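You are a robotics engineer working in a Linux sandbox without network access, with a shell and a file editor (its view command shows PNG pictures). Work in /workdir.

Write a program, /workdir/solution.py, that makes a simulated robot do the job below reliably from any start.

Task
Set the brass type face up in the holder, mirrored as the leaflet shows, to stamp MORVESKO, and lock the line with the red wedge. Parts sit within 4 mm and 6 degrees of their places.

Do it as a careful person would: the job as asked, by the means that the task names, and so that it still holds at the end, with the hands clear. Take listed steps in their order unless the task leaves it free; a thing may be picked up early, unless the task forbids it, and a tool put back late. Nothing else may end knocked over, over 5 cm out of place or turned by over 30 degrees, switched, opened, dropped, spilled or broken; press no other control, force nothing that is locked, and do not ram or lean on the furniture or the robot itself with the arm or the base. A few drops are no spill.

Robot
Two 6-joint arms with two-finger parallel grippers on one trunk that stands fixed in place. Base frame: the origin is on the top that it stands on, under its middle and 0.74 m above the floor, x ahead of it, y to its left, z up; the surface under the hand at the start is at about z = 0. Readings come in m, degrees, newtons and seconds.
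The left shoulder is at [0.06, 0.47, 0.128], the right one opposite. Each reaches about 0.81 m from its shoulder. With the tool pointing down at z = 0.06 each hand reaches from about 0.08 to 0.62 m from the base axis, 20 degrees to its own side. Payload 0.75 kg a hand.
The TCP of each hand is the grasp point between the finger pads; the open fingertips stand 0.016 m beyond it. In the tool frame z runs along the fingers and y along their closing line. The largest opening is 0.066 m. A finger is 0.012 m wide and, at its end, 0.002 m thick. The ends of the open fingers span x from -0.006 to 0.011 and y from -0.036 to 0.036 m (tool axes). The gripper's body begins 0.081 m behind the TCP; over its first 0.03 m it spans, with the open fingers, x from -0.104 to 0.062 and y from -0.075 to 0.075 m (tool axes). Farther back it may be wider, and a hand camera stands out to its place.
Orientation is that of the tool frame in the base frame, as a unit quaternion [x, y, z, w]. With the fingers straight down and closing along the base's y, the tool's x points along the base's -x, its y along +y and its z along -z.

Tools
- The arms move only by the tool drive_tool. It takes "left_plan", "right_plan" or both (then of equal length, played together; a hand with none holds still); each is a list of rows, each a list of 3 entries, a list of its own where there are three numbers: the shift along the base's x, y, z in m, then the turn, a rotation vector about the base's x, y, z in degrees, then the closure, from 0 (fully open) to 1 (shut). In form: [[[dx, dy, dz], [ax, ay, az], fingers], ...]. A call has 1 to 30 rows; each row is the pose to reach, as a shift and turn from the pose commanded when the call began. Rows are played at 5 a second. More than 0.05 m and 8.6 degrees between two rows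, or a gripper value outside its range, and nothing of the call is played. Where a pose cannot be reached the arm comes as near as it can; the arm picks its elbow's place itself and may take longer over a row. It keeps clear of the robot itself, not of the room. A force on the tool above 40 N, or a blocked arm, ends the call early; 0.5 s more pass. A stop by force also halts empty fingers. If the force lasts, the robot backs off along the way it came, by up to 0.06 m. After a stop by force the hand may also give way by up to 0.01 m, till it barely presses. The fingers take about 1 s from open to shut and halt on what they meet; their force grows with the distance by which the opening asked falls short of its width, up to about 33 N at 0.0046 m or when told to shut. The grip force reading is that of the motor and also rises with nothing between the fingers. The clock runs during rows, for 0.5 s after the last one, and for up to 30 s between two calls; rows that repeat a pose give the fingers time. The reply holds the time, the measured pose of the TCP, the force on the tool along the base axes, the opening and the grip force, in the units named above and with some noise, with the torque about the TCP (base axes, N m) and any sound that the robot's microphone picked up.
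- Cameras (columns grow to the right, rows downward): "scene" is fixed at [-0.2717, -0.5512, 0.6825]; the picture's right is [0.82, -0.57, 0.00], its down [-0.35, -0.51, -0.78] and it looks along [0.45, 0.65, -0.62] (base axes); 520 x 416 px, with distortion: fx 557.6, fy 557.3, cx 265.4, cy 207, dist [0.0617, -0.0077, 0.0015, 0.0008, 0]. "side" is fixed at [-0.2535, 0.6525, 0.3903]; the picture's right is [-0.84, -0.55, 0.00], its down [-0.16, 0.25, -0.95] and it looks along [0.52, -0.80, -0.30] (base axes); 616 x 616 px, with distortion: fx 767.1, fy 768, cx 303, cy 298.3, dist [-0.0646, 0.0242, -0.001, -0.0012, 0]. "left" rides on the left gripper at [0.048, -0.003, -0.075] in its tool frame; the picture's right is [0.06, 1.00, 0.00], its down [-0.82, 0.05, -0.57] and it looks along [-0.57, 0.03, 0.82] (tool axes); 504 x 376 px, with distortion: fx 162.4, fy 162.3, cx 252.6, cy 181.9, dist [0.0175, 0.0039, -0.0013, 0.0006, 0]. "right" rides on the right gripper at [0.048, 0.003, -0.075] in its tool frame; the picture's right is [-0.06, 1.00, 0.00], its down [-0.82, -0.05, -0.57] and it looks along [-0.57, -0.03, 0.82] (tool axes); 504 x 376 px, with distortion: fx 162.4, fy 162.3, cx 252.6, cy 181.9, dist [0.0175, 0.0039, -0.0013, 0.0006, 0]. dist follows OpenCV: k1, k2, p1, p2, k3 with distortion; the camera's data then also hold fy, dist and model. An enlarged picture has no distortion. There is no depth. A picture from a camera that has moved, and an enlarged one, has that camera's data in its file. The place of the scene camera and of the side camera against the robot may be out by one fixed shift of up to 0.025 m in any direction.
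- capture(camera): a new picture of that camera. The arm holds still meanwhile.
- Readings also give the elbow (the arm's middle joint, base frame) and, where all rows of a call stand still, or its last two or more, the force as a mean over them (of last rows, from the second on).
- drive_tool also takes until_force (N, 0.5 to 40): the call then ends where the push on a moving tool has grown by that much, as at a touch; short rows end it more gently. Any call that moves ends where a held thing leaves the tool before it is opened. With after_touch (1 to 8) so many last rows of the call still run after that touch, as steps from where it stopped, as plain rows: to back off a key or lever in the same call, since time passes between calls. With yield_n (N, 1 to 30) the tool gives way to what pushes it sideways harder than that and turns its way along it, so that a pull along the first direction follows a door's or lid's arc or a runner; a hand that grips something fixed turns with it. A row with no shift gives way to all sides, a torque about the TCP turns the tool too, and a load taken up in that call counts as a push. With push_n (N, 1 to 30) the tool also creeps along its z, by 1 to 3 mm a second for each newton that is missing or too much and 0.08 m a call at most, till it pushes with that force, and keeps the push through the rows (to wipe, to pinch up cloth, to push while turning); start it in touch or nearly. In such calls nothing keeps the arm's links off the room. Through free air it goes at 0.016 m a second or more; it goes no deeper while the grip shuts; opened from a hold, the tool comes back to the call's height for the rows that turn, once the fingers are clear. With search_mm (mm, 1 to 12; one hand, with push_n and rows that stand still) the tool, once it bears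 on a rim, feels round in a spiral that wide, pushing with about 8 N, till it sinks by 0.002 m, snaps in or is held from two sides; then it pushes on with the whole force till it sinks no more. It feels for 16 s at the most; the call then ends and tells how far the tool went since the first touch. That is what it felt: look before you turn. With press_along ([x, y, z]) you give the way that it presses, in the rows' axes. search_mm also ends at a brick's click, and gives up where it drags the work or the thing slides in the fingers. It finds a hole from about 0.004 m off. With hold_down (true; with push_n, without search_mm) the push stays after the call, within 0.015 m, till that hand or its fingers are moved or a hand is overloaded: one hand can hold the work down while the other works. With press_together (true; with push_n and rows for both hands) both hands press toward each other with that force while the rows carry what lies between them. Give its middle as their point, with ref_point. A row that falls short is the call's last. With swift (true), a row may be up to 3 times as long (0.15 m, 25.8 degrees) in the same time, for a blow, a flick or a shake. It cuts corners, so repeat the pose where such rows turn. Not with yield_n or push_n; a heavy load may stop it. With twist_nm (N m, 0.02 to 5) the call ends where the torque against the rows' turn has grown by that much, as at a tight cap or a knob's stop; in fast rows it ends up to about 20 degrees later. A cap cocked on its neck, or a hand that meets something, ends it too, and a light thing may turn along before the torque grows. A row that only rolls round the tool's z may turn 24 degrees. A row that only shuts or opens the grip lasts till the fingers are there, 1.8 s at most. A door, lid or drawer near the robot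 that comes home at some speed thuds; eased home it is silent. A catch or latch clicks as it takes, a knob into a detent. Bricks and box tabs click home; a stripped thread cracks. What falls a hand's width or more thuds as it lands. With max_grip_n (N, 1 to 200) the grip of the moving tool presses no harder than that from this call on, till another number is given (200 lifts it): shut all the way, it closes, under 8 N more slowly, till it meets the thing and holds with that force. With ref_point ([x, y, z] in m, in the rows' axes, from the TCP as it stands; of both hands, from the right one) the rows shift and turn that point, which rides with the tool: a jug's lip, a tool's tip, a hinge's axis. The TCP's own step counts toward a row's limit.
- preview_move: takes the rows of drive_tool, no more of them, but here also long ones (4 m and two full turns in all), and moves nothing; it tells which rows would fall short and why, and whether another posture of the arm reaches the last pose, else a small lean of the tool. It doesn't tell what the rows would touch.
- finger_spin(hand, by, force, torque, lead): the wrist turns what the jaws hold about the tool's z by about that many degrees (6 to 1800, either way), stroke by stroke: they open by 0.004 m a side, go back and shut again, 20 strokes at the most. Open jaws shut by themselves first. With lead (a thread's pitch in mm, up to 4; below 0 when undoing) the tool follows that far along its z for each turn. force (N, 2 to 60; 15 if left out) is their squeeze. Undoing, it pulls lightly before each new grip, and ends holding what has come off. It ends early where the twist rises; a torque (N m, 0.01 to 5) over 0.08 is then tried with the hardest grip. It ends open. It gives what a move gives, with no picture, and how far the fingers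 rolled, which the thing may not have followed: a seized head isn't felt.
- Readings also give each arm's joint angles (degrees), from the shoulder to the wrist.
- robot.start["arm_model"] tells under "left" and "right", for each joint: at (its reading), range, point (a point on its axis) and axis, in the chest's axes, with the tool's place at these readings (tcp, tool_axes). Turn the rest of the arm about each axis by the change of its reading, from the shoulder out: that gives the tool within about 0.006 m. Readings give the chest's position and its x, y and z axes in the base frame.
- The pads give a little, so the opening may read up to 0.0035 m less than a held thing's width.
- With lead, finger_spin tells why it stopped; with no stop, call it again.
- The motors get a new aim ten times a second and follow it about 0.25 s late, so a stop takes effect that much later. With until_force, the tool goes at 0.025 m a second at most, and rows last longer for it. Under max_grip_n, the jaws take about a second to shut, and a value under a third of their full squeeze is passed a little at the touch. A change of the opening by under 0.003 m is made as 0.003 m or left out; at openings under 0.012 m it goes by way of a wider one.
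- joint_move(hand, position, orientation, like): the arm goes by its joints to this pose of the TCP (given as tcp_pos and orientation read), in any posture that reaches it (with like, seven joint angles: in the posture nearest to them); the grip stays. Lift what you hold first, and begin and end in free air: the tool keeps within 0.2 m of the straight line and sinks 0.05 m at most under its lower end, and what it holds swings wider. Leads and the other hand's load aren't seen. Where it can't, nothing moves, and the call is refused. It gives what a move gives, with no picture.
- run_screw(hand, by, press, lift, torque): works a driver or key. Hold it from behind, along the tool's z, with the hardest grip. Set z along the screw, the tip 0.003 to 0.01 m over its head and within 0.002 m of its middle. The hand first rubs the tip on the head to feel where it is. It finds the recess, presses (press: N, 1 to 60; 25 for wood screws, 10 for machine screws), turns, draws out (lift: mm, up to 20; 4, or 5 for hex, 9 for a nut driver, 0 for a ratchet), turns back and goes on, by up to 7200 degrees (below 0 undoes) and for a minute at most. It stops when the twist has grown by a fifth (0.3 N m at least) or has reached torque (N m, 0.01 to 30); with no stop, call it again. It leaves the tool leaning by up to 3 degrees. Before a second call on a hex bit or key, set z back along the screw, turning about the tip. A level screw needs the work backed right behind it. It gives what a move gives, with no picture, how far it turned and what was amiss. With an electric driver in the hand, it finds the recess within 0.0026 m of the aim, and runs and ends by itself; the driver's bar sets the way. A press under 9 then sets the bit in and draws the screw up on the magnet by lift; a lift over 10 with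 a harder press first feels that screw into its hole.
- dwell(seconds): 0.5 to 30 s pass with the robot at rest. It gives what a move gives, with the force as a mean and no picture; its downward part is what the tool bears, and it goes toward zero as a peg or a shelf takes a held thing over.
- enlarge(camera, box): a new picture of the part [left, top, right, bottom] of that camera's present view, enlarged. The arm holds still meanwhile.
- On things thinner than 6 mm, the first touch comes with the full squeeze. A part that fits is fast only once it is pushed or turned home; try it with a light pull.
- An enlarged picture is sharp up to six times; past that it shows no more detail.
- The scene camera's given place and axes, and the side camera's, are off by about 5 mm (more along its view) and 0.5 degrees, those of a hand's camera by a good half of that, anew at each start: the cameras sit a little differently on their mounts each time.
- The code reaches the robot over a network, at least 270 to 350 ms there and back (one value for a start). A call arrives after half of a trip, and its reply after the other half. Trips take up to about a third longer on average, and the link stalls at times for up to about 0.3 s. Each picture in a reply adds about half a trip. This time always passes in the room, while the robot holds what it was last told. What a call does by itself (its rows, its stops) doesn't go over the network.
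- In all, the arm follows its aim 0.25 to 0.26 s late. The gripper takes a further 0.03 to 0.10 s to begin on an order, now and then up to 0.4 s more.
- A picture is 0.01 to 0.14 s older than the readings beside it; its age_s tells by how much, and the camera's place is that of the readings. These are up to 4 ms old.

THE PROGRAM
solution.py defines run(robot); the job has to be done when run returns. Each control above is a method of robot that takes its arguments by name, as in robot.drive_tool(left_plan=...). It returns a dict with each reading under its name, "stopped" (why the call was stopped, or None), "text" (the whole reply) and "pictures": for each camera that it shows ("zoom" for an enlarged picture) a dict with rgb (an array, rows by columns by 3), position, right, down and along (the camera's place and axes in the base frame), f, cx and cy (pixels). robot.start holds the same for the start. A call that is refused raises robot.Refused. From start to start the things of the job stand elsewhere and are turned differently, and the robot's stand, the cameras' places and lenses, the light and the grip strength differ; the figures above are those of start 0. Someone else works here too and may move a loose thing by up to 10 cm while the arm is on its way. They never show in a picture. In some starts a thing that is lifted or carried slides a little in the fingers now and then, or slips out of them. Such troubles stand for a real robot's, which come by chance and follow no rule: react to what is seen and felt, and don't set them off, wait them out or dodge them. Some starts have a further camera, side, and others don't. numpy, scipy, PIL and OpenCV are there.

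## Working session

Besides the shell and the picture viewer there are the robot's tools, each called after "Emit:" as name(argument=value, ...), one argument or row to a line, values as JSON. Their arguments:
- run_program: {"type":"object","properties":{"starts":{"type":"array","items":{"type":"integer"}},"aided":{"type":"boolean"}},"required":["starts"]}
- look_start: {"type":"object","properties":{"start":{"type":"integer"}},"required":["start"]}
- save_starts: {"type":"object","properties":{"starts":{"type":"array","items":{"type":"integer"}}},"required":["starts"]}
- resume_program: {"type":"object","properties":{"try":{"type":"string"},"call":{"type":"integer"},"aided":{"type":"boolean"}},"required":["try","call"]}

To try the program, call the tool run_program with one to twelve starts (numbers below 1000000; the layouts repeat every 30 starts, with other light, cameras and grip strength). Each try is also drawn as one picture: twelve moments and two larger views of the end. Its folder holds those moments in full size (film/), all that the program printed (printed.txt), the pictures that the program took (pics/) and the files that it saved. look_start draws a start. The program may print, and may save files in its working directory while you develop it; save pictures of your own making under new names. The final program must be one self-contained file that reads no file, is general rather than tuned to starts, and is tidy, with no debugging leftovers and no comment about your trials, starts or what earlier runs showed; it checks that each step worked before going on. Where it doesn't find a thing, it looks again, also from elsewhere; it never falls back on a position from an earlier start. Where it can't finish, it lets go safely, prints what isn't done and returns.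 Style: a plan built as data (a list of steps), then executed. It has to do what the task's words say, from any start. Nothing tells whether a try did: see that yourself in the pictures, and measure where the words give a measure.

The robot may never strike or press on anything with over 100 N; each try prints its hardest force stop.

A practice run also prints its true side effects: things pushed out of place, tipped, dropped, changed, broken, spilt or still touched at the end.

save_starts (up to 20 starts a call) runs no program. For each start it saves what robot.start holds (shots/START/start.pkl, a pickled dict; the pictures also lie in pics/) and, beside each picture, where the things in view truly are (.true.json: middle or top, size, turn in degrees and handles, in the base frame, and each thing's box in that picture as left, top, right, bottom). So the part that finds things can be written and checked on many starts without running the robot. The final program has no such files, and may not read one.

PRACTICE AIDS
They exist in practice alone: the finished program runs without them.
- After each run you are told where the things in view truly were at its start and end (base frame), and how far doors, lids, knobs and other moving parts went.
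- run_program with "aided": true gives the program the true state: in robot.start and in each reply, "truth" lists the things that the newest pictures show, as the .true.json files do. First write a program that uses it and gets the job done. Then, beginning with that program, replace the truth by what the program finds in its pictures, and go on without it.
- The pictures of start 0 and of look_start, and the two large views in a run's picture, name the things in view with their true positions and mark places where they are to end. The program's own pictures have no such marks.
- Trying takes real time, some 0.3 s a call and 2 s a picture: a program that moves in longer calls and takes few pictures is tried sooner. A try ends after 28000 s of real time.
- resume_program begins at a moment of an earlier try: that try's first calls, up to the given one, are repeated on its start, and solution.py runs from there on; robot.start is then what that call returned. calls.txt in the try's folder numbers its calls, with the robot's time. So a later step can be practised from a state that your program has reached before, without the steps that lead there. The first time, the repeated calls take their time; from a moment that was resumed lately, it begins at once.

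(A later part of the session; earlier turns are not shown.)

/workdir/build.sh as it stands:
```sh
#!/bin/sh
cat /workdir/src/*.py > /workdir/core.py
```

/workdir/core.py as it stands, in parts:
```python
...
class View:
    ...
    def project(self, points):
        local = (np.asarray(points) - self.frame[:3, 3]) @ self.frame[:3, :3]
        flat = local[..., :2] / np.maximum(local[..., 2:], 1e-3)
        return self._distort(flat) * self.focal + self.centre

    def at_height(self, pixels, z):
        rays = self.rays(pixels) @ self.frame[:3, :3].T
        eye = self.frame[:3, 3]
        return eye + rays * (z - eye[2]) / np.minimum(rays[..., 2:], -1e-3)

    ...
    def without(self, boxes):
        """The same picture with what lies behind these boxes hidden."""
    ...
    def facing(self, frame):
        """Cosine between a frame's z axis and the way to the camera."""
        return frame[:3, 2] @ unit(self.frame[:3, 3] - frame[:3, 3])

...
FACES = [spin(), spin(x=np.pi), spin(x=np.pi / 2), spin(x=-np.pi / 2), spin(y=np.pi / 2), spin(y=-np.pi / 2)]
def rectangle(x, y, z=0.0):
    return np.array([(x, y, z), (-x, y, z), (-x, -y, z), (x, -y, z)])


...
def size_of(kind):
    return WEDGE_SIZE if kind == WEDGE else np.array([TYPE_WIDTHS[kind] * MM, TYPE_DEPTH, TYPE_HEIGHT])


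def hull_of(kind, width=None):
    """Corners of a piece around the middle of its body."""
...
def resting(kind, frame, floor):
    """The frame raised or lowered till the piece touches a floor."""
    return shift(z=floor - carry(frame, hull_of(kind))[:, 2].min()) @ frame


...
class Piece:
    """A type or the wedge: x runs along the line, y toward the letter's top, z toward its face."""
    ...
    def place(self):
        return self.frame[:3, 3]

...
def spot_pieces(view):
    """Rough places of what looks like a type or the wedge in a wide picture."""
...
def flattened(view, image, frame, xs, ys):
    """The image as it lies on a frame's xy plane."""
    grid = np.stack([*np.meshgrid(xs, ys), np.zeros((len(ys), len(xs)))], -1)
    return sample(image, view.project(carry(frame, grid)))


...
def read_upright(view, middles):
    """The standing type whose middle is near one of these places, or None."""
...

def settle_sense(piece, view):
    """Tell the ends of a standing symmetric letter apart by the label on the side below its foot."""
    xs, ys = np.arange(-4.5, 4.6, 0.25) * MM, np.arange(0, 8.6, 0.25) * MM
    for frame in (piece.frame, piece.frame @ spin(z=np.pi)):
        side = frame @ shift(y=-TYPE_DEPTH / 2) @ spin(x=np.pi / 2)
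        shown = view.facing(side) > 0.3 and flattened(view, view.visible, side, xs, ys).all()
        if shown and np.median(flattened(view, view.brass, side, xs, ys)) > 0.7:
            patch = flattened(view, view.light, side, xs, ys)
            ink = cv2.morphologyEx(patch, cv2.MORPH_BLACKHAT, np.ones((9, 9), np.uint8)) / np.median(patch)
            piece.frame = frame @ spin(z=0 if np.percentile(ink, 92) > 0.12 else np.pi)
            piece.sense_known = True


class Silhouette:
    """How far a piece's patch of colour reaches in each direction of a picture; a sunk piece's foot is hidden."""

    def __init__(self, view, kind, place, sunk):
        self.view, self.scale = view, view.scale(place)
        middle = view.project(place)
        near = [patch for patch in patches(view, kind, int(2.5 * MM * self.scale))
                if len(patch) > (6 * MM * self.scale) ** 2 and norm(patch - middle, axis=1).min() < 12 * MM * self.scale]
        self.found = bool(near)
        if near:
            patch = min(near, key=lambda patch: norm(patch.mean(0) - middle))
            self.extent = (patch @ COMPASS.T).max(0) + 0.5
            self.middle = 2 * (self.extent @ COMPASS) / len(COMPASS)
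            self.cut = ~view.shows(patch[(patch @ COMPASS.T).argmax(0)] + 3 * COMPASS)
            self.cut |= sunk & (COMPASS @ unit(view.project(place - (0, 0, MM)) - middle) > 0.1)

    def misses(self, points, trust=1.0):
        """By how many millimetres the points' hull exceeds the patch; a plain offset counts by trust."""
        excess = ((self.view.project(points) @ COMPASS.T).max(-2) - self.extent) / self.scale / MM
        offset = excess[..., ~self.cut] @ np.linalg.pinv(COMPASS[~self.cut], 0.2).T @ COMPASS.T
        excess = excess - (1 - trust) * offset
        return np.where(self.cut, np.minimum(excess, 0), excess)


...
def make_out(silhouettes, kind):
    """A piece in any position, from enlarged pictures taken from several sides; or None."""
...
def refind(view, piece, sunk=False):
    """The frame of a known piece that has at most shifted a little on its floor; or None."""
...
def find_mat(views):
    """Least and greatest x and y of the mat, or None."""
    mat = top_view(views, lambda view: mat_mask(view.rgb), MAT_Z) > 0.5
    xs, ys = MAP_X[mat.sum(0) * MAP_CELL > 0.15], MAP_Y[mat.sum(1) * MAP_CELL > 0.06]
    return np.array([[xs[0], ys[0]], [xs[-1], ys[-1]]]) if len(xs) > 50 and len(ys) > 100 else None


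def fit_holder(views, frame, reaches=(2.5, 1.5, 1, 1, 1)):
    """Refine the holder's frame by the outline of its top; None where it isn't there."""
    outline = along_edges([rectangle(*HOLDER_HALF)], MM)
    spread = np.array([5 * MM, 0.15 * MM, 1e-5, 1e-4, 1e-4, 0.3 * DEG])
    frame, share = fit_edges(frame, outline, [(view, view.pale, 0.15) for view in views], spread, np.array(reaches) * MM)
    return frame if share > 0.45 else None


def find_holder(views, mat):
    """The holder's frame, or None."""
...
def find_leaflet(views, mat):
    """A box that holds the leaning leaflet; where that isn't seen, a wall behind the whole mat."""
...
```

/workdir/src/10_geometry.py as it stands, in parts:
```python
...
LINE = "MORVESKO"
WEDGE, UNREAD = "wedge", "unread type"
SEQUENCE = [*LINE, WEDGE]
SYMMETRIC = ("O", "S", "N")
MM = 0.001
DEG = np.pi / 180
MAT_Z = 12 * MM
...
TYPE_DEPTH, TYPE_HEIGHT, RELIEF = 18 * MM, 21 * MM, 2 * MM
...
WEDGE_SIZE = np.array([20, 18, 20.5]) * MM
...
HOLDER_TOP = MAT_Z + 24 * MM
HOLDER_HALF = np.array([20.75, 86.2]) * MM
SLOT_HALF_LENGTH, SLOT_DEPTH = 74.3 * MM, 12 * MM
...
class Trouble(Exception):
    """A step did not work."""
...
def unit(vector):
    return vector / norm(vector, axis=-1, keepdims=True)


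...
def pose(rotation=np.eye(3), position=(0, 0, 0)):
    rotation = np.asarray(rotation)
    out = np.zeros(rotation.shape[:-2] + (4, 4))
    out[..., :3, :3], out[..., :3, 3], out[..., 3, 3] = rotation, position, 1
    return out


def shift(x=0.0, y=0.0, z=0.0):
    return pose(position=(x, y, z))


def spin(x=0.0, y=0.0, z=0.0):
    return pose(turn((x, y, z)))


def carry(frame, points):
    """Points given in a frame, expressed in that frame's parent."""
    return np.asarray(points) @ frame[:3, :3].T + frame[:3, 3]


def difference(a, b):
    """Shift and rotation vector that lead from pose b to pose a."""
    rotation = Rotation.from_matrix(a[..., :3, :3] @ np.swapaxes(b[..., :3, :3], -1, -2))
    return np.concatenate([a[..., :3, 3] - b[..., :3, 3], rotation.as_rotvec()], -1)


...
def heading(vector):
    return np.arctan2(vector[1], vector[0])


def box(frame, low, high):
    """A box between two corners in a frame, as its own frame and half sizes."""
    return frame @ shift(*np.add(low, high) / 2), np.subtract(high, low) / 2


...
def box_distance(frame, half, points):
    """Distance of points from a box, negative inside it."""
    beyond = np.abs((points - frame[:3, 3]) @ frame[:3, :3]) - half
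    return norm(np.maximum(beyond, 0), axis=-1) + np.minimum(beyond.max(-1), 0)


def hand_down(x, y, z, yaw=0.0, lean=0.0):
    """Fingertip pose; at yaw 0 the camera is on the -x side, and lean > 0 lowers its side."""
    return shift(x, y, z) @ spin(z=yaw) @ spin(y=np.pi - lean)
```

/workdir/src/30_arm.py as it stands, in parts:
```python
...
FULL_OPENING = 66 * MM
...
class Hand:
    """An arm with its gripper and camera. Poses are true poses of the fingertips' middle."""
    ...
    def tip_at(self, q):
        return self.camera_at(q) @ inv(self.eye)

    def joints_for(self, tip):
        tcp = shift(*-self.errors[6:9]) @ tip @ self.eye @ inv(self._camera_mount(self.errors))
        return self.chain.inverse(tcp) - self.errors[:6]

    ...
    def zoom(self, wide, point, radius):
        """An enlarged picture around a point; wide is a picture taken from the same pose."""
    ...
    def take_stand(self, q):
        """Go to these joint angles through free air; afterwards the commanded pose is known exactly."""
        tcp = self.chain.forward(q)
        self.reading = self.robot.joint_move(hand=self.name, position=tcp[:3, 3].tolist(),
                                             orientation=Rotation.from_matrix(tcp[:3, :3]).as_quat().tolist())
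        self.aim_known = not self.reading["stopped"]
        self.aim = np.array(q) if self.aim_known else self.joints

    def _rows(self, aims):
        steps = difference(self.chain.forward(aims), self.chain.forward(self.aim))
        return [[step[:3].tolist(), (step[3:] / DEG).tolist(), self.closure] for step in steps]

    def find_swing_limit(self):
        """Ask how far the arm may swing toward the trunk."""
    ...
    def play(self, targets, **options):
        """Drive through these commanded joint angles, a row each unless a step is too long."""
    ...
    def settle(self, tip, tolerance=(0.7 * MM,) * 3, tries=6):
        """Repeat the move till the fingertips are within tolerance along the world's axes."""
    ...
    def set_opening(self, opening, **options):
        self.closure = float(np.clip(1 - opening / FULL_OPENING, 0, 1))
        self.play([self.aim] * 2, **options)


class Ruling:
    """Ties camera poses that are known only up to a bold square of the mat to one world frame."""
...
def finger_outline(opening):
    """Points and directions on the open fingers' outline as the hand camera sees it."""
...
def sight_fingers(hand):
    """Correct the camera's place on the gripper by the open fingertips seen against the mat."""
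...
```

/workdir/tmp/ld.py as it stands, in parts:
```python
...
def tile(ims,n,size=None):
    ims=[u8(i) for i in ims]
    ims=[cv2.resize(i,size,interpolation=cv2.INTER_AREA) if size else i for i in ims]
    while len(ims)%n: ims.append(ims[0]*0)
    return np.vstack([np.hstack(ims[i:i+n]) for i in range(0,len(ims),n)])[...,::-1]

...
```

```bash
cd /workdir; python - <<'E'
s=open('src/40_seeing.py').read()
a=s.index("def settle_sense"); b=s.index("class Silhouette")
s=s[:a]+'''def bears_label(view, frame):
    """Whether a standing type in this frame has print on the side below its letter's foot; None if unseen."""
    xs, ys = np.arange(-4.5, 4.6, 0.25) * MM, np.arange(0, 8.6, 0.25) * MM
    side = frame @ shift(y=-TYPE_DEPTH / 2) @ spin(x=np.pi / 2)
    shown = view.facing(side) > 0.28 and flattened(view, view.visible, side, xs, ys).all()
    if not shown or np.median(flattened(view, view.brass, side, xs, ys)) < 0.6:
        return None
    patch = cv2.GaussianBlur(flattened(view, view.light, side, xs, ys), (0, 0), 0.8)
    ink = cv2.morphologyEx(patch, cv2.MORPH_BLACKHAT, np.ones((9, 9), np.uint8)) / np.median(patch)
    return np.percentile(ink, 92) > 0.1


'''+s[b:]
open('src/40_seeing.py','w').write(s)
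s=open('src/10_geometry.py').read()
s=s.replace('SYMMETRIC = ("O", "S", "N")\n','ALIKE_TURNS = {"O": (0, 180, 90, 270), "S": (0, 180)}\n')
open('src/10_geometry.py','w').write(s)
E
cat > src/50_room.py <<'E'
# ---------------------------------------------------------------------------- room to move

TRUNK_RADIUS = 75 * MM
TRAVEL_HEIGHTS = (0.085, 0.125, 0.17)


def ring(x0, x1, y0, y1, z, spacing):
    """Points around a rectangle."""
    xs, ys = (np.linspace(a, b, int(np.ceil((b - a) / spacing)) + 1) for a, b in ((x0, x1), (y0, y1)))
    return [(x, y, z) for x, y in product(xs, ys) if x in (xs[0], xs[-1]) or y in (ys[0], ys[-1])]


def finger_points(opening):
    """Points on each of the two fingers, in the fingertip frame."""
    gap, finger = opening / MM / 2, []
    for up in (0, 3, 6, 9, 12, 16, 20, 25, 32, 40, 50, 62, 76):
        spread = min(up, 55)
        finger += ring(-5 - 0.34 * spread, 5 + 0.17 * spread, gap, gap + 2.5 + 0.52 * spread, -up, 3 + up / 6)
    return [np.array(finger) * (MM, side * MM, MM) for side in (1, -1)]


@lru_cache
def gripper_points(opening):
    """Points on the gripper in the fingertip frame, and the distance that each is to keep from things."""
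    body = [point for up in (97, 125, 160) for point in ring(-38, 38, -75, 75, -up, 14)]
    body += [point for up in (97, 125, 160) for point in ring(-107, -38, -32, 32, -up, 14)]
    body += [point for up in (84, 105, 130) for point in ring(30, 62, -22, 22, -up, 14)]
    body += [point for up in (190, 220, 250) for point in ring(-40, 40, -45, 45, -up, 30)]
    points = np.vstack([*finger_points(opening), np.array(body) * MM])
    return points, 1.2 * MM - 0.06 * points[:, 2]


def clearance(boxes, tips, opening, load=()):
    """Least spare distance of the gripper and its load, at these poses, from the trunk and the boxes."""
    points, margins = gripper_points(round(opening, 3))
    points, margins = np.vstack([points, *load]), np.append(margins, [5 * MM] * len(load))
    tips = np.reshape(tips, (-1, 4, 4))
    world = points @ np.swapaxes(tips[:, :3, :3], 1, 2) + tips[:, None, :3, 3]
    least = (norm(world[..., :2], axis=-1) - TRUNK_RADIUS - margins).min()
    return min(least, *((box_distance(*each, world) - margins).min() for each in boxes))


def raised(tips, height):
    """The poses lifted to a height, where they are below it."""
    tips = np.array(tips)
    tips[..., 2, 3] = np.maximum(tips[..., 2, 3], height)
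    return tips


def strain(hand, tips):
    """How near these poses and the way up from them come to the arm's limits: 0 to 1, or infinite beyond."""
    slack = np.minimum(hand.slack(tips), hand.slack(raised(tips, TRAVEL_HEIGHTS[0])))
    return np.where(slack > 0.3 * DEG, np.maximum(1 - slack / (6 * DEG), 0), np.inf)


class Bench:
    """What is known of the things on the table."""

    def __init__(self, shoulders):
        self.mat = self.holder = self.leaflet = None
        self.loose, self.line, self.dismissed = [], [], []
        self.furniture = [box(shift(), (-1, -1, -0.1), (1, 1, 0))]
        for x, y, _ in shoulders:
            self.furniture += [box(shift(x, y), (-0.11, -0.09, 0), (0.11, 0.09, 0.025)),
                               box(shift(x, y), (-0.06, -0.06, 0), (0.06, 0.06, 0.2))]

    def _holder_part(self, low, high):
        return box(self.holder, np.array(low) * MM, np.array(high) * MM)

    @property
    def handle(self):
        return self._holder_part((20, -12, -24), (128, 12, 1))

    @property
    def cleats(self):
        return [self._holder_part((-28, y - 14, -24), (28, y + 14, -17)) for y in (-82, 82)]

    def things(self, without=None):
        """Boxes around everything that stands on the mat or near it."""
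        if self.holder is None:
            return []
        holder = box(self.holder, (*-HOLDER_HALF, MAT_Z - HOLDER_TOP), (*HOLDER_HALF, 0))
        pieces = [piece.box for piece in self.loose + self.line if piece is not without]
        return [self.leaflet, holder, self.handle, *self.cleats, *pieces]

    def obstacles(self, without=None):
        board = [] if self.mat is None else [box(shift(), (*self.mat[0], 0), (*self.mat[1], MAT_Z))]
        return self.furniture + board + self.things(without)

    def inside_mat(self, points):
        """How far points lie inside the mat's edge."""
        return np.minimum(points[..., :2] - self.mat[0], self.mat[1] - points[..., :2]).min(-1)

    def in_slot(self, point):
        x, y, _ = np.abs(carry(inv(self.holder), point))
        return bool(x < 8 * MM and y < SLOT_HALF_LENGTH)

    def standing_places(self, view, place):
        """Where on the line of sight to a place the middle of a standing type could be."""
        floors = (0, MAT_Z, HOLDER_TOP - SLOT_DEPTH, HOLDER_TOP)
        table, mat, slot, rim = middles = [view.at_height(view.project(place), z + TYPE_HEIGHT / 2) for z in floors]
        on_rim = np.all(np.abs(carry(inv(self.holder), rim))[:2] < HOLDER_HALF)
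        possible = self.inside_mat(table) < -5 * MM, self.inside_mat(mat) > -4 * MM, self.in_slot(slot), on_rim
        return [middle for middle, may_be in zip(middles, possible) if may_be] or [table]

    def seat(self, index):
        """The frame in which a piece of the sequence belongs; the wedge takes the middle of what is left."""
        sizes = np.array([size_of(kind) for kind in SEQUENCE[:index + 1]])
        start = sizes[:-1, 0].sum() - SLOT_HALF_LENGTH
        end = SLOT_HALF_LENGTH if SEQUENCE[index] == WEDGE else start + sizes[-1, 0]
        return self.holder @ shift(0, (start + end) / 2, sizes[-1, 2] / 2 - SLOT_DEPTH) @ spin(z=-np.pi / 2)

    def room_at(self, points, without=None):
        """Distance of points from the nearest thing or the mat's edge."""
        return np.min([self.inside_mat(points) + 8 * MM] + [box_distance(*each, points) for each in self.things(without)], 0)

    def free_spots(self, without=None):
        """Places on the mat with room to set a piece down."""
        xs, ys = (np.arange(low + 20 * MM, high, 25 * MM) for low, high in self.mat.T)
        spots = np.array(list(product(xs, ys, [MAT_Z])))
        return spots[self.room_at(spots + (0, 0, 5 * MM), without) > 24 * MM]

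    def masked(self, view, without=None):
        """The picture without the known things that have a piece's colour."""
        pieces = [piece.box for piece in self.loose + self.line if piece.sure and piece is not without]
        return view.without([self.handle, *self.cleats, *pieces])

    def notice(self, view):
        """Take note of what looks like a piece and isn't known yet."""
        for piece in spot_pieces(self.masked(view)):
            on_leaflet = box_distance(*self.leaflet, piece.place) < 0
            in_reach = 0.03 < piece.place[0] < 0.55 and abs(piece.place[1]) < 0.5 and norm(piece.place) > TRUNK_RADIUS
            known = [other.place for other in self.loose + self.line] + self.dismissed
            if in_reach and not on_leaflet and all(norm((piece.place - place)[:2]) > 20 * MM for place in known):
                self.loose.append(piece)

    def replace(self, old, new):
        """Put what was made out, or nothing, in the place of a rough sighting."""
        self.loose.remove(old)
        if new is None:
            self.dismissed.append(old.place)
        elif all(norm(new.place - piece.place) > 8 * MM for piece in self.line):
            self.loose = [piece for piece in self.loose if norm(new.place - piece.place) > 14 * MM] + [new]


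E
cat > src/60_plans.py <<'E'
# ---------------------------------------------------------------------------- choosing moves

FINGER_ROOM = 9 * MM
ENTRY_GAP = 4 * MM
LEAN_RANGE = (-42 * DEG, 51 * DEG)
YAWS = np.array([spin(z=angle * DEG) for angle in range(0, 360, 15)])


@dataclass
class Hold:
    """A hand and the pose of its fingertips in a piece's frame."""
    hand: Hand
    grip: np.ndarray
    cost: float = 0.0

    def width(self, kind):
        return np.abs(self.grip[:3, 1]) @ size_of(kind)


def grip_from(down, across, lean, rise, aside=0.0):
    """Fingertips that close along an axis of a piece, lean about it and end by rise above its middle."""
    down = unit(down - across * (across @ down))
    square = pose(np.column_stack([np.cross(across, down), across, down]))
    return square @ shift(aside, 0, -rise - 5 * MM * abs(np.sin(lean))) @ spin(y=-lean)


def lean_of(tip):
    return np.arctan2(-tip[2, 0], -tip[2, 2])


def entry_of(bench, index):
    """Where a piece goes down into the slot: a type leaves a gap to its neighbour at first."""
    return bench.seat(index) @ shift(x=0 if SEQUENCE[index] == WEDGE else -ENTRY_GAP)


class Planner:
    """Finds the next move that brings a piece toward its seat."""

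    def __init__(self, hands, bench):
        self.hands, self.bench = hands, bench
        self.failed = []

    def effort(self, hold, frames):
        """Cost of a hold on a piece in these frames; poses that have failed cost more."""
        tips = frames @ hold.grip
        near_failure = [(norm(tips[..., :3, 3] - tip[:3, 3], axis=-1) < 15 * MM)
                        & (np.sum(tips[..., :3, :3] * tip[:3, :3], (-1, -2)) > 2.95) for tip in self.failed]
        return hold.cost + strain(hold.hand, tips) + 1.5 * sum(near_failure)

    def has_room(self, hold, piece, frame, spare=0.0):
        """Whether the open fingers can come down to their hold on a piece in that frame."""
        tip = frame @ hold.grip
        tips = [tip, shift(z=35 * MM) @ tip]
        return clearance(self.bench.obstacles(piece), tips, hold.width(piece.kind) + FINGER_ROOM) > spare

    def setting_holds(self, piece, index):
        """Holds with which a piece can be set in its seat, best first."""
        seat, entry, obstacles = self.bench.seat(index), entry_of(self.bench, index), self.bench.obstacles(piece)
        holds = []
        for hand, sign, lean, aside in product(self.hands, (1, -1), (0, 8, -8, 16, -16, 24, -24, 32, -32), (0, 3, -3)):
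            grip = grip_from(np.array([0, 0, -1]), np.array([0, sign, 0]), lean * DEG, 3.5 * MM, aside * MM)
            cost = float(self.effort(Hold(hand, grip, abs(lean) / 12 + abs(aside) / 6), seat))
            if np.isfinite(cost) and clearance(obstacles, entry @ grip, TYPE_DEPTH) > 0:
                holds.append(Hold(hand, grip, cost))
        return sorted(holds, key=lambda hold: hold.cost)

    def carrying_holds(self, frame, rests):
        """Holds on a piece in this frame from which it can be set down in one of the rests, best first."""
        down, options = -frame[2, :3], []
        sides = [sign * axis for axis in np.eye(3)[:2] for sign in (1, -1) if abs(axis @ down) < 0.5]
        for across, lean, rest in product(sides, (0, 12, -12, 24, -24, 33, -33, 40, -40, 45, 50), rests):
            for rise, weakness in ((-3 * MM, 0), (MM, 0.3), (5 * MM, 1.5)):
                grip = grip_from(down, across, lean * DEG, rise)
                final = lean_of(rest @ grip)
                if abs((rest @ grip)[2, 1]) < 0.15 and LEAN_RANGE[0] < final < LEAN_RANGE[1]:
                    tilt = np.arccos(min(np.abs(rest[2, :3]).max(), 1))
                    cost = max(abs(lean) * DEG, abs(final)) / (20 * DEG) + tilt / (10 * DEG) + weakness
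                    options += [(Hold(hand, grip, cost), rest) for hand in self.hands]
        return sorted(options, key=lambda option: option[0].cost)

    def pick_among(self, holds, piece, frame, spare):
        """The cheapest of these holds that can be taken on a piece in that frame, or None."""
        costs = [float(self.effort(hold, frame)) for hold in holds]
        return next((holds[k] for k in np.argsort(costs)
                     if np.isfinite(costs[k]) and self.has_room(holds[k], piece, frame, spare)), None)

    def places(self, piece, rest):
        """Frames in which a piece may be set down on the mat."""
        spots = pose(np.tile(np.eye(3), (len(free := self.bench.free_spots(piece)), 1, 1)), free)
        return (spots[:, None] @ YAWS @ resting(piece.kind, rest, 0)).reshape(-1, 4, 4)

    def put_down(self, hold, piece, rest, next_holds=()):
        """A frame on the mat for a held piece from which one of the next holds can be taken; or None."""
        goals = self.places(piece, rest)
        settled = goals @ inv(rest) @ min(FACES, key=lambda face: norm(face[2] - rest[2]))
        costs = self.effort(hold, goals) + 2 * norm(goals[:, :2, 3] - self.bench.holder[:2, 3], axis=1)
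        costs += np.maximum(1 - self.bench.room_at(goals[:, :3, 3], piece) / (40 * MM), 0)
        if next_holds:
            costs += np.min([self.effort(each, settled) for each in next_holds], 0)
        for k in np.argsort(costs)[:25]:
            if np.isfinite(costs[k]) and self.has_room(hold, piece, goals[k]):
                if not next_holds or self.pick_among(next_holds, piece, settled[k], 0):
                    return goals[k]
        return None

    def transfer(self, piece, rests, next_holds, spare):
        """A hold and a frame on the mat that bring a piece into one of these rests; or None."""
        options = [(float(self.effort(hold, piece.frame)), hold, rest) for hold, rest in self.carrying_holds(piece.frame, rests)]
        options = sorted((option for option in options if np.isfinite(option[0])), key=lambda option: option[0])
        takeable = (option for option in options if self.has_room(option[1], piece, piece.frame, spare))
        for _, hold, rest in islice(takeable, 40):
            goal = self.put_down(hold, piece, rest, next_holds(rest))
            if goal is not None:
                return hold, goal
        return None

    def next_move(self, piece, index):
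        """A hold and a frame on the mat, or no frame if the piece can go straight into its seat.

        A piece that can't is handed over or stood up; one that can't be stood up is laid down anew.
        """
        setting = self.setting_holds(piece, index)
        setting = [hold for hold in setting if hold.cost < setting[0].cost + 1.6]
        standing = [spin()] + [spin(**{axis: angle * DEG}) for axis in "xy" for angle in (8, -8, 16, -16)]

        def standing_up(rest):
            return [hold for hold, _ in self.carrying_holds(rest, standing[:1])][:12]

        for spare in (0, -2 * MM):
            ready = piece.kind == SEQUENCE[index] and piece.upright
            hold = self.pick_among(setting, piece, piece.frame, spare) if ready else None
            move = ((hold, None) if hold else None) \
                or self.transfer(piece, standing, lambda rest: setting[:12], spare) \
                or self.transfer(piece, FACES[2:], standing_up, spare) \
                or self.transfer(piece, standing, lambda rest: (), spare)
            if move:
                return move
        raise Trouble(f"no way to take hold of the {piece.kind}")


E
cat > src/70_job.py <<'E'
# ---------------------------------------------------------------------------- the job

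HOVER = shift(z=35 * MM)
BEARINGS = np.arange(12) * 30 * DEG
VIEWING_TURNS = np.array([hand_down(0, 0, 0, yaw * DEG, lean * DEG)
                          for yaw in range(0, 360, 30) for lean in (0, -18, 18)])

# Where each arm looks from: x, distance to its side, turn of the camera toward that side, lean.
SURVEY = [(0.25, 0.33, 90, -15), (0.26, 0.25, 90, 0), (0.25, 0.14, 90, 0), (0.25, 0.03, 90, 0),
          (0.24, 0.10, 160, 0), (0.26, 0.20, 20, -12), (0.27, 0.24, -60, 12)]
SEARCH = [(0.30, 0.42, 90, -15), (0.32, 0.30, 90, 0), (0.30, 0.17, 90, 0), (0.30, 0.06, 90, -10),
          (0.21, 0.08, 90, -10), (0.17, 0.18, 90, 0), (0.16, 0.28, 90, 0)]


def turn_between(a, b):
    return abs((a - b + np.pi) % (2 * np.pi) - np.pi)


class Job:
    """The two arms at work; only one is over the bench at a time."""

    def __init__(self, robot):
        self.robot, ruling = robot, Ruling()
        self.hands = [Hand(robot, name, ruling) for name in ("left", "right")]
        self.bench = Bench([hand.chain.shoulder for hand in self.hands])
        self.planner = Planner(self.hands, self.bench)
        self.active = self.held = None
        self.doubts = 0

    # ---- getting about

    @staticmethod
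    def parked(hand):
        return hand_down(0.27, hand.side * 0.45, 0.2, -hand.side * 0.5)

    def route(self, hand, goal):
        """Poses that lead up, across and over the goal without touching anything; or None."""
        obstacles = self.bench.obstacles(self.held and self.held[0])
        load = carry(inv(self.held[1].grip), hull_of(self.held[0].kind)) if self.held else ()

        def spare(tips):
            return clearance(obstacles, tips, hand.opening, load)

        for height, detour in product(TRAVEL_HEIGHTS, (None, 0.26, 0.32, 0.2)):
            start, end = raised([hand.tip, goal], height)
            between = [] if detour is None else [shift(detour - tip[0, 3]) @ tip for tip in (start, end)]
            tips = [start, *between, end]
            joints = [hand.joints_for(tip) for tip in tips]
            way = hand.tip_at(np.vstack([hand.way(a, b, 20 * MM) for a, b in zip(joints, joints[1:])]))
            in_reach = hand.slack(way).min() > min(hand.slack(start), 0) - 4 * DEG * (detour is None)
            if in_reach and spare(way) >= min(0, spare(hand.tip), spare(goal)) - 0.1 * MM:
                return tips
        return None

    def engage(self, hand):
        """Make this the working hand, after moving the other one aside."""
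        other, self.active = self.active, self.active or hand
        if other not in (None, hand):
            self.travel(other, self.parked(other))
            self.active = hand

    def travel(self, hand, goal):
        self.engage(hand)
        tips = self.route(hand, goal)
        if tips is None:
            self.planner.failed += [goal, inv(HOVER) @ goal]
            raise Trouble("no free way for the arm")
        if tips[0][2, 3] > hand.tip[2, 3] + 10 * MM:
            hand.move(tips[0])
        hand.move(*tips[1:])
        if norm(difference(hand.tip, goal)[:3]) > 5 * MM:
            hand.move(goal)

    # ---- looking

    def look(self, hand):
        view = hand.look()
        if self.bench.holder is not None:
            if self.held:
                self.held[0].frame = view.tip @ inv(self.held[1].grip)
            self.bench.notice(view.without([(self.held[0].frame, np.full(3, 15 * MM))] if self.held else []))
        return view

    def sweep(self, stations):
        """Wide pictures by both arms from these stations."""
        views = []
        for hand in sorted(self.hands, key=lambda hand: hand is not self.active):
            self.open_wide(hand)
            for x, y, yaw, lean in stations:
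                tip = hand_down(x, hand.side * y, 0.115, -hand.side * yaw * DEG, lean * DEG)
                if hand.slack(tip) > 0 and clearance(self.bench.obstacles(), tip, FULL_OPENING) > 0:
                    self.travel(hand, tip)
                    views.append(self.look(hand))
        return views

    def open_wide(self, hand):
        if hand.closure > 0:
            self.travel(hand, raised(hand.tip, TRAVEL_HEIGHTS[0]))
            hand.set_opening(FULL_OPENING)

    def viewpoints(self, place, bearings):
        """Hands and poses that show a place at a slant from these compass directions, nearest first."""
        options = []
        for hand, bearing in product(self.hands, bearings):
            eye, tips = place + 0.15 * np.array([0.65 * np.cos(bearing), 0.65 * np.sin(bearing), 1]), VIEWING_TURNS.copy()
            tips[:, :3, 3] = eye - tips[:, :3, :3] @ hand.eye[:3, 3]
            right, down, ahead = ((place - eye) @ (tips @ hand.eye)[:, :3, :3]).T
            above_fingers = (np.abs(right) < 0.8 * ahead) & (down < -0.4 * ahead)
            between_fingers = (np.abs(right) < 0.12 * ahead) & (down < 0.25 * ahead)
            costs = (np.abs(hand.joints_for(tips) - hand.joints).sum(1) + 10 * (1 + tips[:, 2, 2]) + 2 * strain(hand, tips)
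                     + 3 * (hand is not self.active) + 2 * (self.bench.inside_mat(eye) < 0))
            usable = (down > -0.85 * ahead) & (above_fingers | between_fingers) & np.isfinite(costs)
            options += [(cost, hand, tip) for cost, tip in zip(costs[usable], tips[usable])]
        return [option[1:] for option in sorted(options, key=lambda option: option[0])]

    def view_of(self, place, bearings, radius=27 * MM):
        """An enlarged picture of a place from one of these compass directions, or None."""
        for hand, tip in self.viewpoints(place, bearings):
            untried = all(norm(tip - failed) > 0.01 for failed in self.planner.failed)
            if untried and clearance(self.bench.obstacles(), tip, FULL_OPENING) > 3 * MM:
                self.open_wide(hand)
                self.travel(hand, tip)
                return hand.zoom(self.look(hand), place, radius)
        return None

    def examine(self, rough):
        """Find out what a roughly known piece is and how it lies."""
        kind, bearings, silhouettes, piece = WEDGE if rough.kind == WEDGE else UNREAD, BEARINGS, [], None
        for tries in range(1, 6):
            view = self.view_of(rough.place, bearings)
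            if view is None:
                break
            taken = heading(view.frame[:3, 3] - rough.place)
            bearings = bearings[turn_between(bearings, taken) > (70 if tries < 3 else 40) * DEG]
            view = self.bench.masked(view, rough)
            silhouette = Silhouette(view, kind, rough.place, self.bench.in_slot(rough.place))
            if silhouette.found:
                silhouettes.append(silhouette)
                rough.frame = shift(*view.at_height(silhouette.middle, rough.place[2]))
                piece = None if kind == WEDGE else read_upright(view, self.bench.standing_places(view, rough.place))
            elif tries > len(silhouettes) + 1:
                break
            if piece is None and len(silhouettes) >= 3:
                piece = make_out(silhouettes, kind)
            if piece is not None and (piece.kind != UNREAD or tries > 3):
                break
        if piece is None and len(silhouettes) == 2:
            piece = make_out(silhouettes, kind)
        self.bench.replace(rough, piece)

    def examine_all(self):
        while rough := [piece for piece in self.bench.loose if not piece.sure]:
            here = self.active.tip[:3, 3]
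            self.examine(min(rough, key=lambda piece: norm(piece.place - here) + (piece.place[1] * self.active.side < 0)))

    def find_label(self, piece):
        """Turn the frame of a letter that looks alike both ways round so that its label is at its foot."""
        frames, unviewed = [piece.frame @ spin(z=angle * DEG) for angle in ALIKE_TURNS[piece.kind]], BEARINGS
        for _ in range(4):
            sides = np.array([heading(-frame[:3, 1]) for frame in frames])
            shown = (turn_between(unviewed[:, None], sides) < 53 * DEG).sum(1)
            view = next(filter(None, (self.view_of(piece.place, unviewed[shown == count]) for count in (2, 1))), None)
            if view is None:
                break
            unviewed = unviewed[turn_between(unviewed, heading(view.frame[:3, 3] - piece.place)) > 20 * DEG]
            offset = self.relocate(view, piece)
            labels = [bears_label(self.bench.masked(view, piece), shift(*offset) @ frame) for frame in frames]
            frames = [shift(*offset) @ frame for frame, label in zip(frames, labels) if (label if any(labels) else label is None)]
            if len(frames) < 2:
                break
        piece.frame, piece.sense_known = (frames or [piece.frame])[0], True

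    def relocate(self, view, piece):
        """Update a loose piece from a close picture; returns how far it lay from where it was thought to be."""
        frame = refind(self.bench.masked(view, piece), piece, self.bench.in_slot(piece.place))
        if frame is None:
            piece.sure, self.bench.dismissed = False, []
            raise Trouble(f"the {piece.kind} is not where it was")
        offset, piece.frame = frame[:3, 3] - piece.place, frame
        return offset

    def find(self, kind):
        """A loose piece of this kind; failing that, a type whose face could not be seen."""
        for stations in ((), SURVEY[:4], SEARCH):
            if stations:
                self.bench.dismissed = []
                self.sweep(stations)
            self.examine_all()
            found = [piece for piece in self.bench.loose if piece.kind == kind]
            if not found and kind != WEDGE and stations:
                found = [piece for piece in self.bench.loose if piece.kind == UNREAD]
            if found:
                return min(found, key=lambda piece: piece.place[1] - self.bench.in_slot(piece.place))
        raise Trouble(f"the {kind} can't be found")

    # ---- handling

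    def pick(self, piece, hold):
        hand, width = hold.hand, hold.width(piece.kind)
        self.travel(hand, HOVER @ piece.frame @ hold.grip)
        hand.set_opening(width + FINGER_ROOM)
        if norm(self.relocate(hand.zoom(self.look(hand), piece.place, 27 * MM), piece)) > 8 * MM:
            raise Trouble(f"the {piece.kind} has moved")
        tip = piece.frame @ hold.grip
        if hand.slack(tip) < -0.2 * DEG or not self.planner.has_room(hold, piece, piece.frame, -2.5 * MM):
            raise Trouble(f"no room to take the {piece.kind}")
        up = np.cross(tip[:3, 1], np.cross((0, 0, 1), tip[:3, 1]))
        hand.settle(shift(*up * 19 * MM) @ tip)
        piece.sure = False
        self.planner.failed.append(tip)
        hand.move(tip, pace=10 * MM)
        if norm(difference(hand.tip, tip)[:3]) > 7 * MM:
            raise Trouble(f"the fingers didn't come down beside the {piece.kind}")
        if norm(difference(hand.tip, tip)[:3]) > 1.2 * MM:
            hand.settle(tip, (1.2 * MM, 1.2 * MM, 0.8 * MM), tries=2)
        hand.set_opening(0)
        if abs(hand.opening + 0.85 * MM - width) > (5 if piece.kind == UNREAD else 1.3) * MM:
            hand.set_opening(max(width, hand.opening) + FINGER_ROOM)
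            raise Trouble(f"the fingers didn't close squarely on the {piece.kind}")
        self.planner.failed.pop()
        self.bench.loose.remove(piece)
        piece.sure = True
        self.held = piece, replace(hold, grip=hold.grip @ shift(*carry(inv(tip), hand.tip[:3, 3]) * (1, 0, 1)))
        hand.move(HOVER @ tip, pace=12 * MM, free=False)

    def check_held(self):
        piece, hold = self.held
        if hold.hand.opening < 8 * MM:
            raise Trouble(f"the {piece.kind} slipped out")

    def release(self):
        piece, hold = self.held
        self.check_held()
        piece.frame = hold.hand.tip @ inv(hold.grip)
        hold.hand.set_opening(hold.hand.opening + MM + FINGER_ROOM)
        self.held = None
        self.bench.loose.append(piece)
        hold.hand.move(shift(z=40 * MM) @ hold.hand.tip, pace=12 * MM, free=False)

    def put_down(self, goal):
        """Set the held piece on the mat; one that was tipped on the way has to be examined anew."""
        piece, hold = self.held
        tip, was_upright = goal @ hold.grip, piece.upright
        self.travel(hold.hand, HOVER @ tip)
        self.check_held()
        self.look(hold.hand)
        if self.bench.room_at(goal[:3, 3]) < 18 * MM:
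            raise Trouble("something is in the way on the mat")
        hold.hand.settle(shift(z=8 * MM) @ tip, (1.5 * MM,) * 3)
        hold.hand.move(shift(z=-2 * MM) @ tip, pace=4 * MM, free=False)
        if hold.hand.tip[2, 3] > tip[2, 3] + MM:
            hold.hand.move(shift(z=-5 * MM) @ tip, pace=4 * MM, free=False)
        piece.sure = was_upright and goal[2, 2] > 0.999
        self.release()
        piece.frame = shift(*(piece.place - goal[:3, 3]) * (1, 1, 0)) @ goal

    def aim_at_seat(self, index):
        """Measure the holder and the held piece in one picture; a piece that has slid is to be taken anew."""
        piece, hold = self.held
        self.travel(hold.hand, HOVER @ entry_of(self.bench, index) @ hold.grip)
        self.check_held()
        wide = self.look(hold.hand)
        view = hold.hand.zoom(wide, piece.place - (0, 0, 8 * MM), 40 * MM)
        holder = fit_holder([view.without([piece.box])], self.bench.holder)
        if holder is None:
            self.bench.holder = None
            raise Trouble("the holder is not where it was")
        self.bench.holder = holder
        if any(self.bench.in_slot(other.place) for other in self.bench.loose):
            raise Trouble("something lies in the slot")
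        piece.frame = view.tip @ inv(hold.grip)
        seen = refind(view.without([self.bench.handle]), piece)
        if seen is None or norm(seen[:3, 3] - piece.place) > (2 + self.doubts) * MM:
            self.doubts += 1
            raise Trouble(f"the {piece.kind} has slid in the fingers")
        hold.grip = shift(x=piece.frame[:3, 0] @ (piece.place - seen[:3, 3])) @ hold.grip

    def insert(self, index):
        """Lower the held piece into the slot, slide it against the line and press it onto the floor."""
        self.aim_at_seat(index)
        piece, hold = self.held
        hand, seat = hold.hand, self.bench.seat(index)
        entry, seated = entry_of(self.bench, index) @ hold.grip, seat @ hold.grip
        overshoot = (0 if piece.kind == WEDGE else MM) * seat[:3, 0]
        hand.settle(shift(z=15 * MM) @ entry, (0.4 * MM, MM, MM))
        hand.move(shift(z=2 * MM) @ entry, pace=6 * MM, free=False)
        if hand.tip[2, 3] > entry[2, 3] + 8 * MM:
            raise Trouble(f"the {piece.kind} doesn't go into the slot")
        hand.move(shift(*2 * overshoot + (0, 0, 2 * MM)) @ seated, pace=3 * MM, free=False)
        hand.move(shift(*overshoot - (0, 0, 3 * MM)) @ seated, pace=3 * MM, free=False)
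        self.release()
        piece.frame = seat
        if not self.is_seated(hand.zoom(self.look(hand), piece.place, 35 * MM), piece, 1.8 + 0.4 * self.doubts):
            piece.sure, self.doubts = False, self.doubts + 1
            raise Trouble(f"the {piece.kind} doesn't sit right")
        self.bench.loose.remove(piece)
        self.bench.line.append(piece)
        self.doubts = 0

    def is_seated(self, view, piece, millimetres):
        seen = refind(self.bench.masked(view, piece) if piece.kind == WEDGE else view, piece, sunk=True)
        return (seen is not None and norm(seen[:3, 3] - piece.place) < min(millimetres, 3.2) * MM
                and turn_between(heading(seen[:3, 0]), heading(piece.frame[:3, 0])) < 8 * DEG)

    def recover(self):
        """After trouble: lift the hand clear, and set down or look for what it held."""
        hand = self.active
        if hand is None:
            return
        if not hand.aim_known:
            hand.back_off(TRAVEL_HEIGHTS[0])
        if self.held and hand.opening < 8 * MM:
            piece, self.held = self.held[0], None
            self.bench.dismissed = []
            self.bench.loose.append(Piece(piece.kind, shift(*hand.tip[:2, 3], MAT_Z + 10 * MM), sure=False))
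        if self.bench.holder is None and self.bench.mat is not None:
            self.survey()
        if self.held:
            piece, hold = self.held
            frame = hand.tip @ inv(hold.grip)
            goal = self.planner.put_down(hold, piece, pose(frame[:3, :3]))
            if goal is None:
                raise Trouble("no place to set the piece down")
            self.put_down(goal)
            piece.sure = False

    # ---- the steps

    def get_ready(self):
        for hand in self.hands:
            hand.take_stand(hand.joints_for(self.parked(hand)))
            hand.find_swing_limit()
            if not hand.aim_known:
                raise Trouble("an arm was stopped")

    def survey(self):
        """Calibrate the arms on the mat's ruling, and find the mat, the holder, the leaflet and the pieces."""
        views = []
        for stations in (SURVEY, SEARCH):
            views += [view for view in self.sweep(stations) if view.measured]
            mat = find_mat(views) if views else None
            holder = None if mat is None else find_holder(views, mat)
            if holder is not None:
                self.bench.mat, self.bench.holder, self.bench.leaflet = mat, holder, find_leaflet(views, mat)
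                for view in views:
                    self.bench.notice(view)
                return
        raise Trouble("the holder can't be found")

    def sight_fingertips(self):
        """Show each camera its own fingertips against bare mat."""
        for hand in sorted(self.hands, key=lambda hand: hand is not self.active):
            self.open_wide(hand)
            tips = np.array([hand_down(x, y, 0.065, yaw * DEG) for x, y, _ in self.bench.free_spots()
                             for yaw in range(0, 360, 45)])
            eyes, fingers = (tips @ hand.eye)[:, None, :3, 3], finger_outline(FULL_OPENING)[0][::8]
            sights = fingers @ np.swapaxes(tips[:, :3, :3], 1, 2) + tips[:, None, :3, 3] - eyes
            behind = eyes + sights * (MAT_Z + 5 * MM - eyes[..., 2:]) / sights[..., 2:]
            costs = strain(hand, tips) - np.minimum(self.bench.room_at(behind), 25 * MM).mean(1) / MM
            costs += 0.1 * np.abs(hand.joints_for(tips) - hand.joints).sum(1)
            free = (tips[k] for k in np.argsort(costs)
                    if np.isfinite(costs[k]) and clearance(self.bench.obstacles(), tips[k], FULL_OPENING) > 8 * MM)
            for tip in islice(free, 0, 40, 5):
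                self.travel(hand, tip)
                if sight_fingers(hand):
                    break
            else:
                raise Trouble("the fingertips can't be seen")

    def set_piece(self, last):
        """Work till the line is set up to this place of the sequence."""
        for _ in range(20):
            index = len(self.bench.line)
            if index > last:
                return
            piece = self.find(SEQUENCE[index])
            strays = [other for other in self.bench.loose if other is not piece and self.bench.in_slot(other.place)]
            if strays:
                piece, move = strays[0], self.planner.transfer(strays[0], FACES, lambda rest: (), -2 * MM)
                if move is None:
                    raise Trouble("the slot can't be cleared")
            else:
                if piece.kind in ALIKE_TURNS and piece.upright and not piece.sense_known:
                    self.find_label(piece)
                move = self.planner.next_move(piece, index)
            hold, goal = move
            self.pick(piece, hold)
            if goal is None:
                self.insert(index)
            else:
                self.put_down(goal)
        raise Trouble("the piece doesn't get to its seat")

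    def press_wedge(self):
        """Push the wedge home with the shut fingers."""
        wedge = self.bench.line[-1]
        top = wedge.frame @ shift(z=WEDGE_SIZE[2] / 2)
        holds = [Hold(hand, grip_from(np.array([0, 0, -1]), np.array([0, sign, 0]), lean * DEG, 0), abs(lean) / 12)
                 for hand, sign, lean in product(self.hands, (1, -1), (0, 10, -10, 20, -20, 30, -30))]
        hold = min((hold for hold in holds if clearance(self.bench.obstacles(wedge), top @ hold.grip, 0) > -MM),
                   key=lambda hold: self.planner.effort(hold, top) + 0.3 * (hold.hand is not self.active))
        hand, tip = hold.hand, top @ hold.grip
        self.travel(hand, HOVER @ tip)
        self.look(hand)
        hand.set_opening(0)
        hand.settle(shift(z=8 * MM) @ tip, (MM, MM, 1.5 * MM))
        hand.move(shift(z=-13 * MM) @ tip, pace=3 * MM, free=False)
        height = hand.tip[2, 3] - tip[2, 3]
        hand.move(HOVER @ tip, pace=10 * MM, free=False)
        if height > 3 * MM:
            raise Trouble("the wedge stands proud")

    def inspect(self):
        """Look at the line from its side, where a piece that stands proud shows too; set anew what is amiss."""
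        bench = self.bench
        if len(bench.line) < len(SEQUENCE):
            self.set_piece(len(LINE))
            self.press_wedge()
        for first in range(0, len(SEQUENCE), 3):
            doubtful, sides = bench.line[first:first + 3], np.array([0, 30, -30, 180, 150, -150, 60, -60]) * DEG
            for _ in range(3):
                view = self.view_of(bench.line[first + 1].place, sides, 36 * MM) if doubtful else None
                if view is not None:
                    sides = sides[turn_between(sides, heading(view.frame[:3, 3] - bench.line[first + 1].place)) > 20 * DEG]
                    doubtful = [piece for piece in doubtful if not self.is_seated(view, piece, 3)]
            if doubtful:
                index = bench.line.index(doubtful[0])
                bench.loose += bench.line[index:]
                bench.line, doubtful[0].sure = bench.line[:index], False
                raise Trouble(f"the {doubtful[0].kind} doesn't sit right")

    def withdraw(self):
        hand = self.active
        if hand is not None:
            self.travel(hand, self.parked(hand))
            hand.set_opening(FULL_OPENING)

    def let_go(self):
        """Lower what is still held onto whatever is below it, and open the fingers."""
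        if self.held:
            hand = self.held[1].hand
            try:
                hand.play([hand.joints_for(shift(z=MAT_Z - hand.tip[2, 3]) @ hand.tip)], until_force=8)
            except Halted:
                pass
            self.held = None
            hand.set_opening(hand.opening + FINGER_ROOM)
            hand.back_off(TRAVEL_HEIGHTS[0])

    def attempt(self, action, *arguments, tries=10):
        """Do a step, recovering from trouble in between; returns what went wrong at last, or None."""
        trouble = None
        for _ in range(tries):
            try:
                if trouble is not None:
                    self.recover()
                return action(self, *arguments)
            except (Trouble, self.robot.Refused) as error:
                trouble = error
        return trouble


PLAN = [
    ("move the arms aside", Job.get_ready),
    ("survey the bench", Job.survey),
    ("sight the fingertips", Job.sight_fingertips),
    ("read the types", Job.examine_all),
    *[(f"set the {letter}", Job.set_piece, index) for index, letter in enumerate(LINE)],
    ("put in the wedge", Job.set_piece, len(LINE)),
    ("push the wedge home", Job.press_wedge),
    ("inspect the line", Job.inspect),
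    ("take the hands clear", Job.withdraw),
]


def run(robot):
    job = Job(robot)
    for number, (title, *step) in enumerate(PLAN):
        trouble = job.attempt(*step)
        if trouble is not None:
            for action in (Job.recover, Job.let_go, Job.withdraw):
                job.attempt(action, tries=2)
            print(f"Stopped because {trouble}. Not done: " + "; ".join(step[0] for step in PLAN[number:]))
            return
        print("Done:", title)
E
python - <<'E'
s=open('/workdir/src/30_arm.py').read()
s=s.replace('''    def _rows(self, aims):''','''    def back_off(self, height):
        """After a halt: rise to a height and learn the commanded pose anew."""
        self.aim = self.joints
        rise = max(height - self.tip[2, 3], 5 * MM)
        count = int(rise / (15 * MM)) + 1
        rows = [[[0, 0, rise * min(row / count, 1)], [0, 0, 0], self.closure] for row in range(1, count + 3)]
        self.reading = self.robot.drive_tool(**{self.name + "_plan": rows})
        self.take_stand(np.minimum(self.joints, self.chain.high))

    def _rows(self, aims):''')
open('/workdir/src/30_arm.py','w').write(s)
E
./build.sh; python -c "import core"; wc -l core.py
```

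```text
1819 core.py
```

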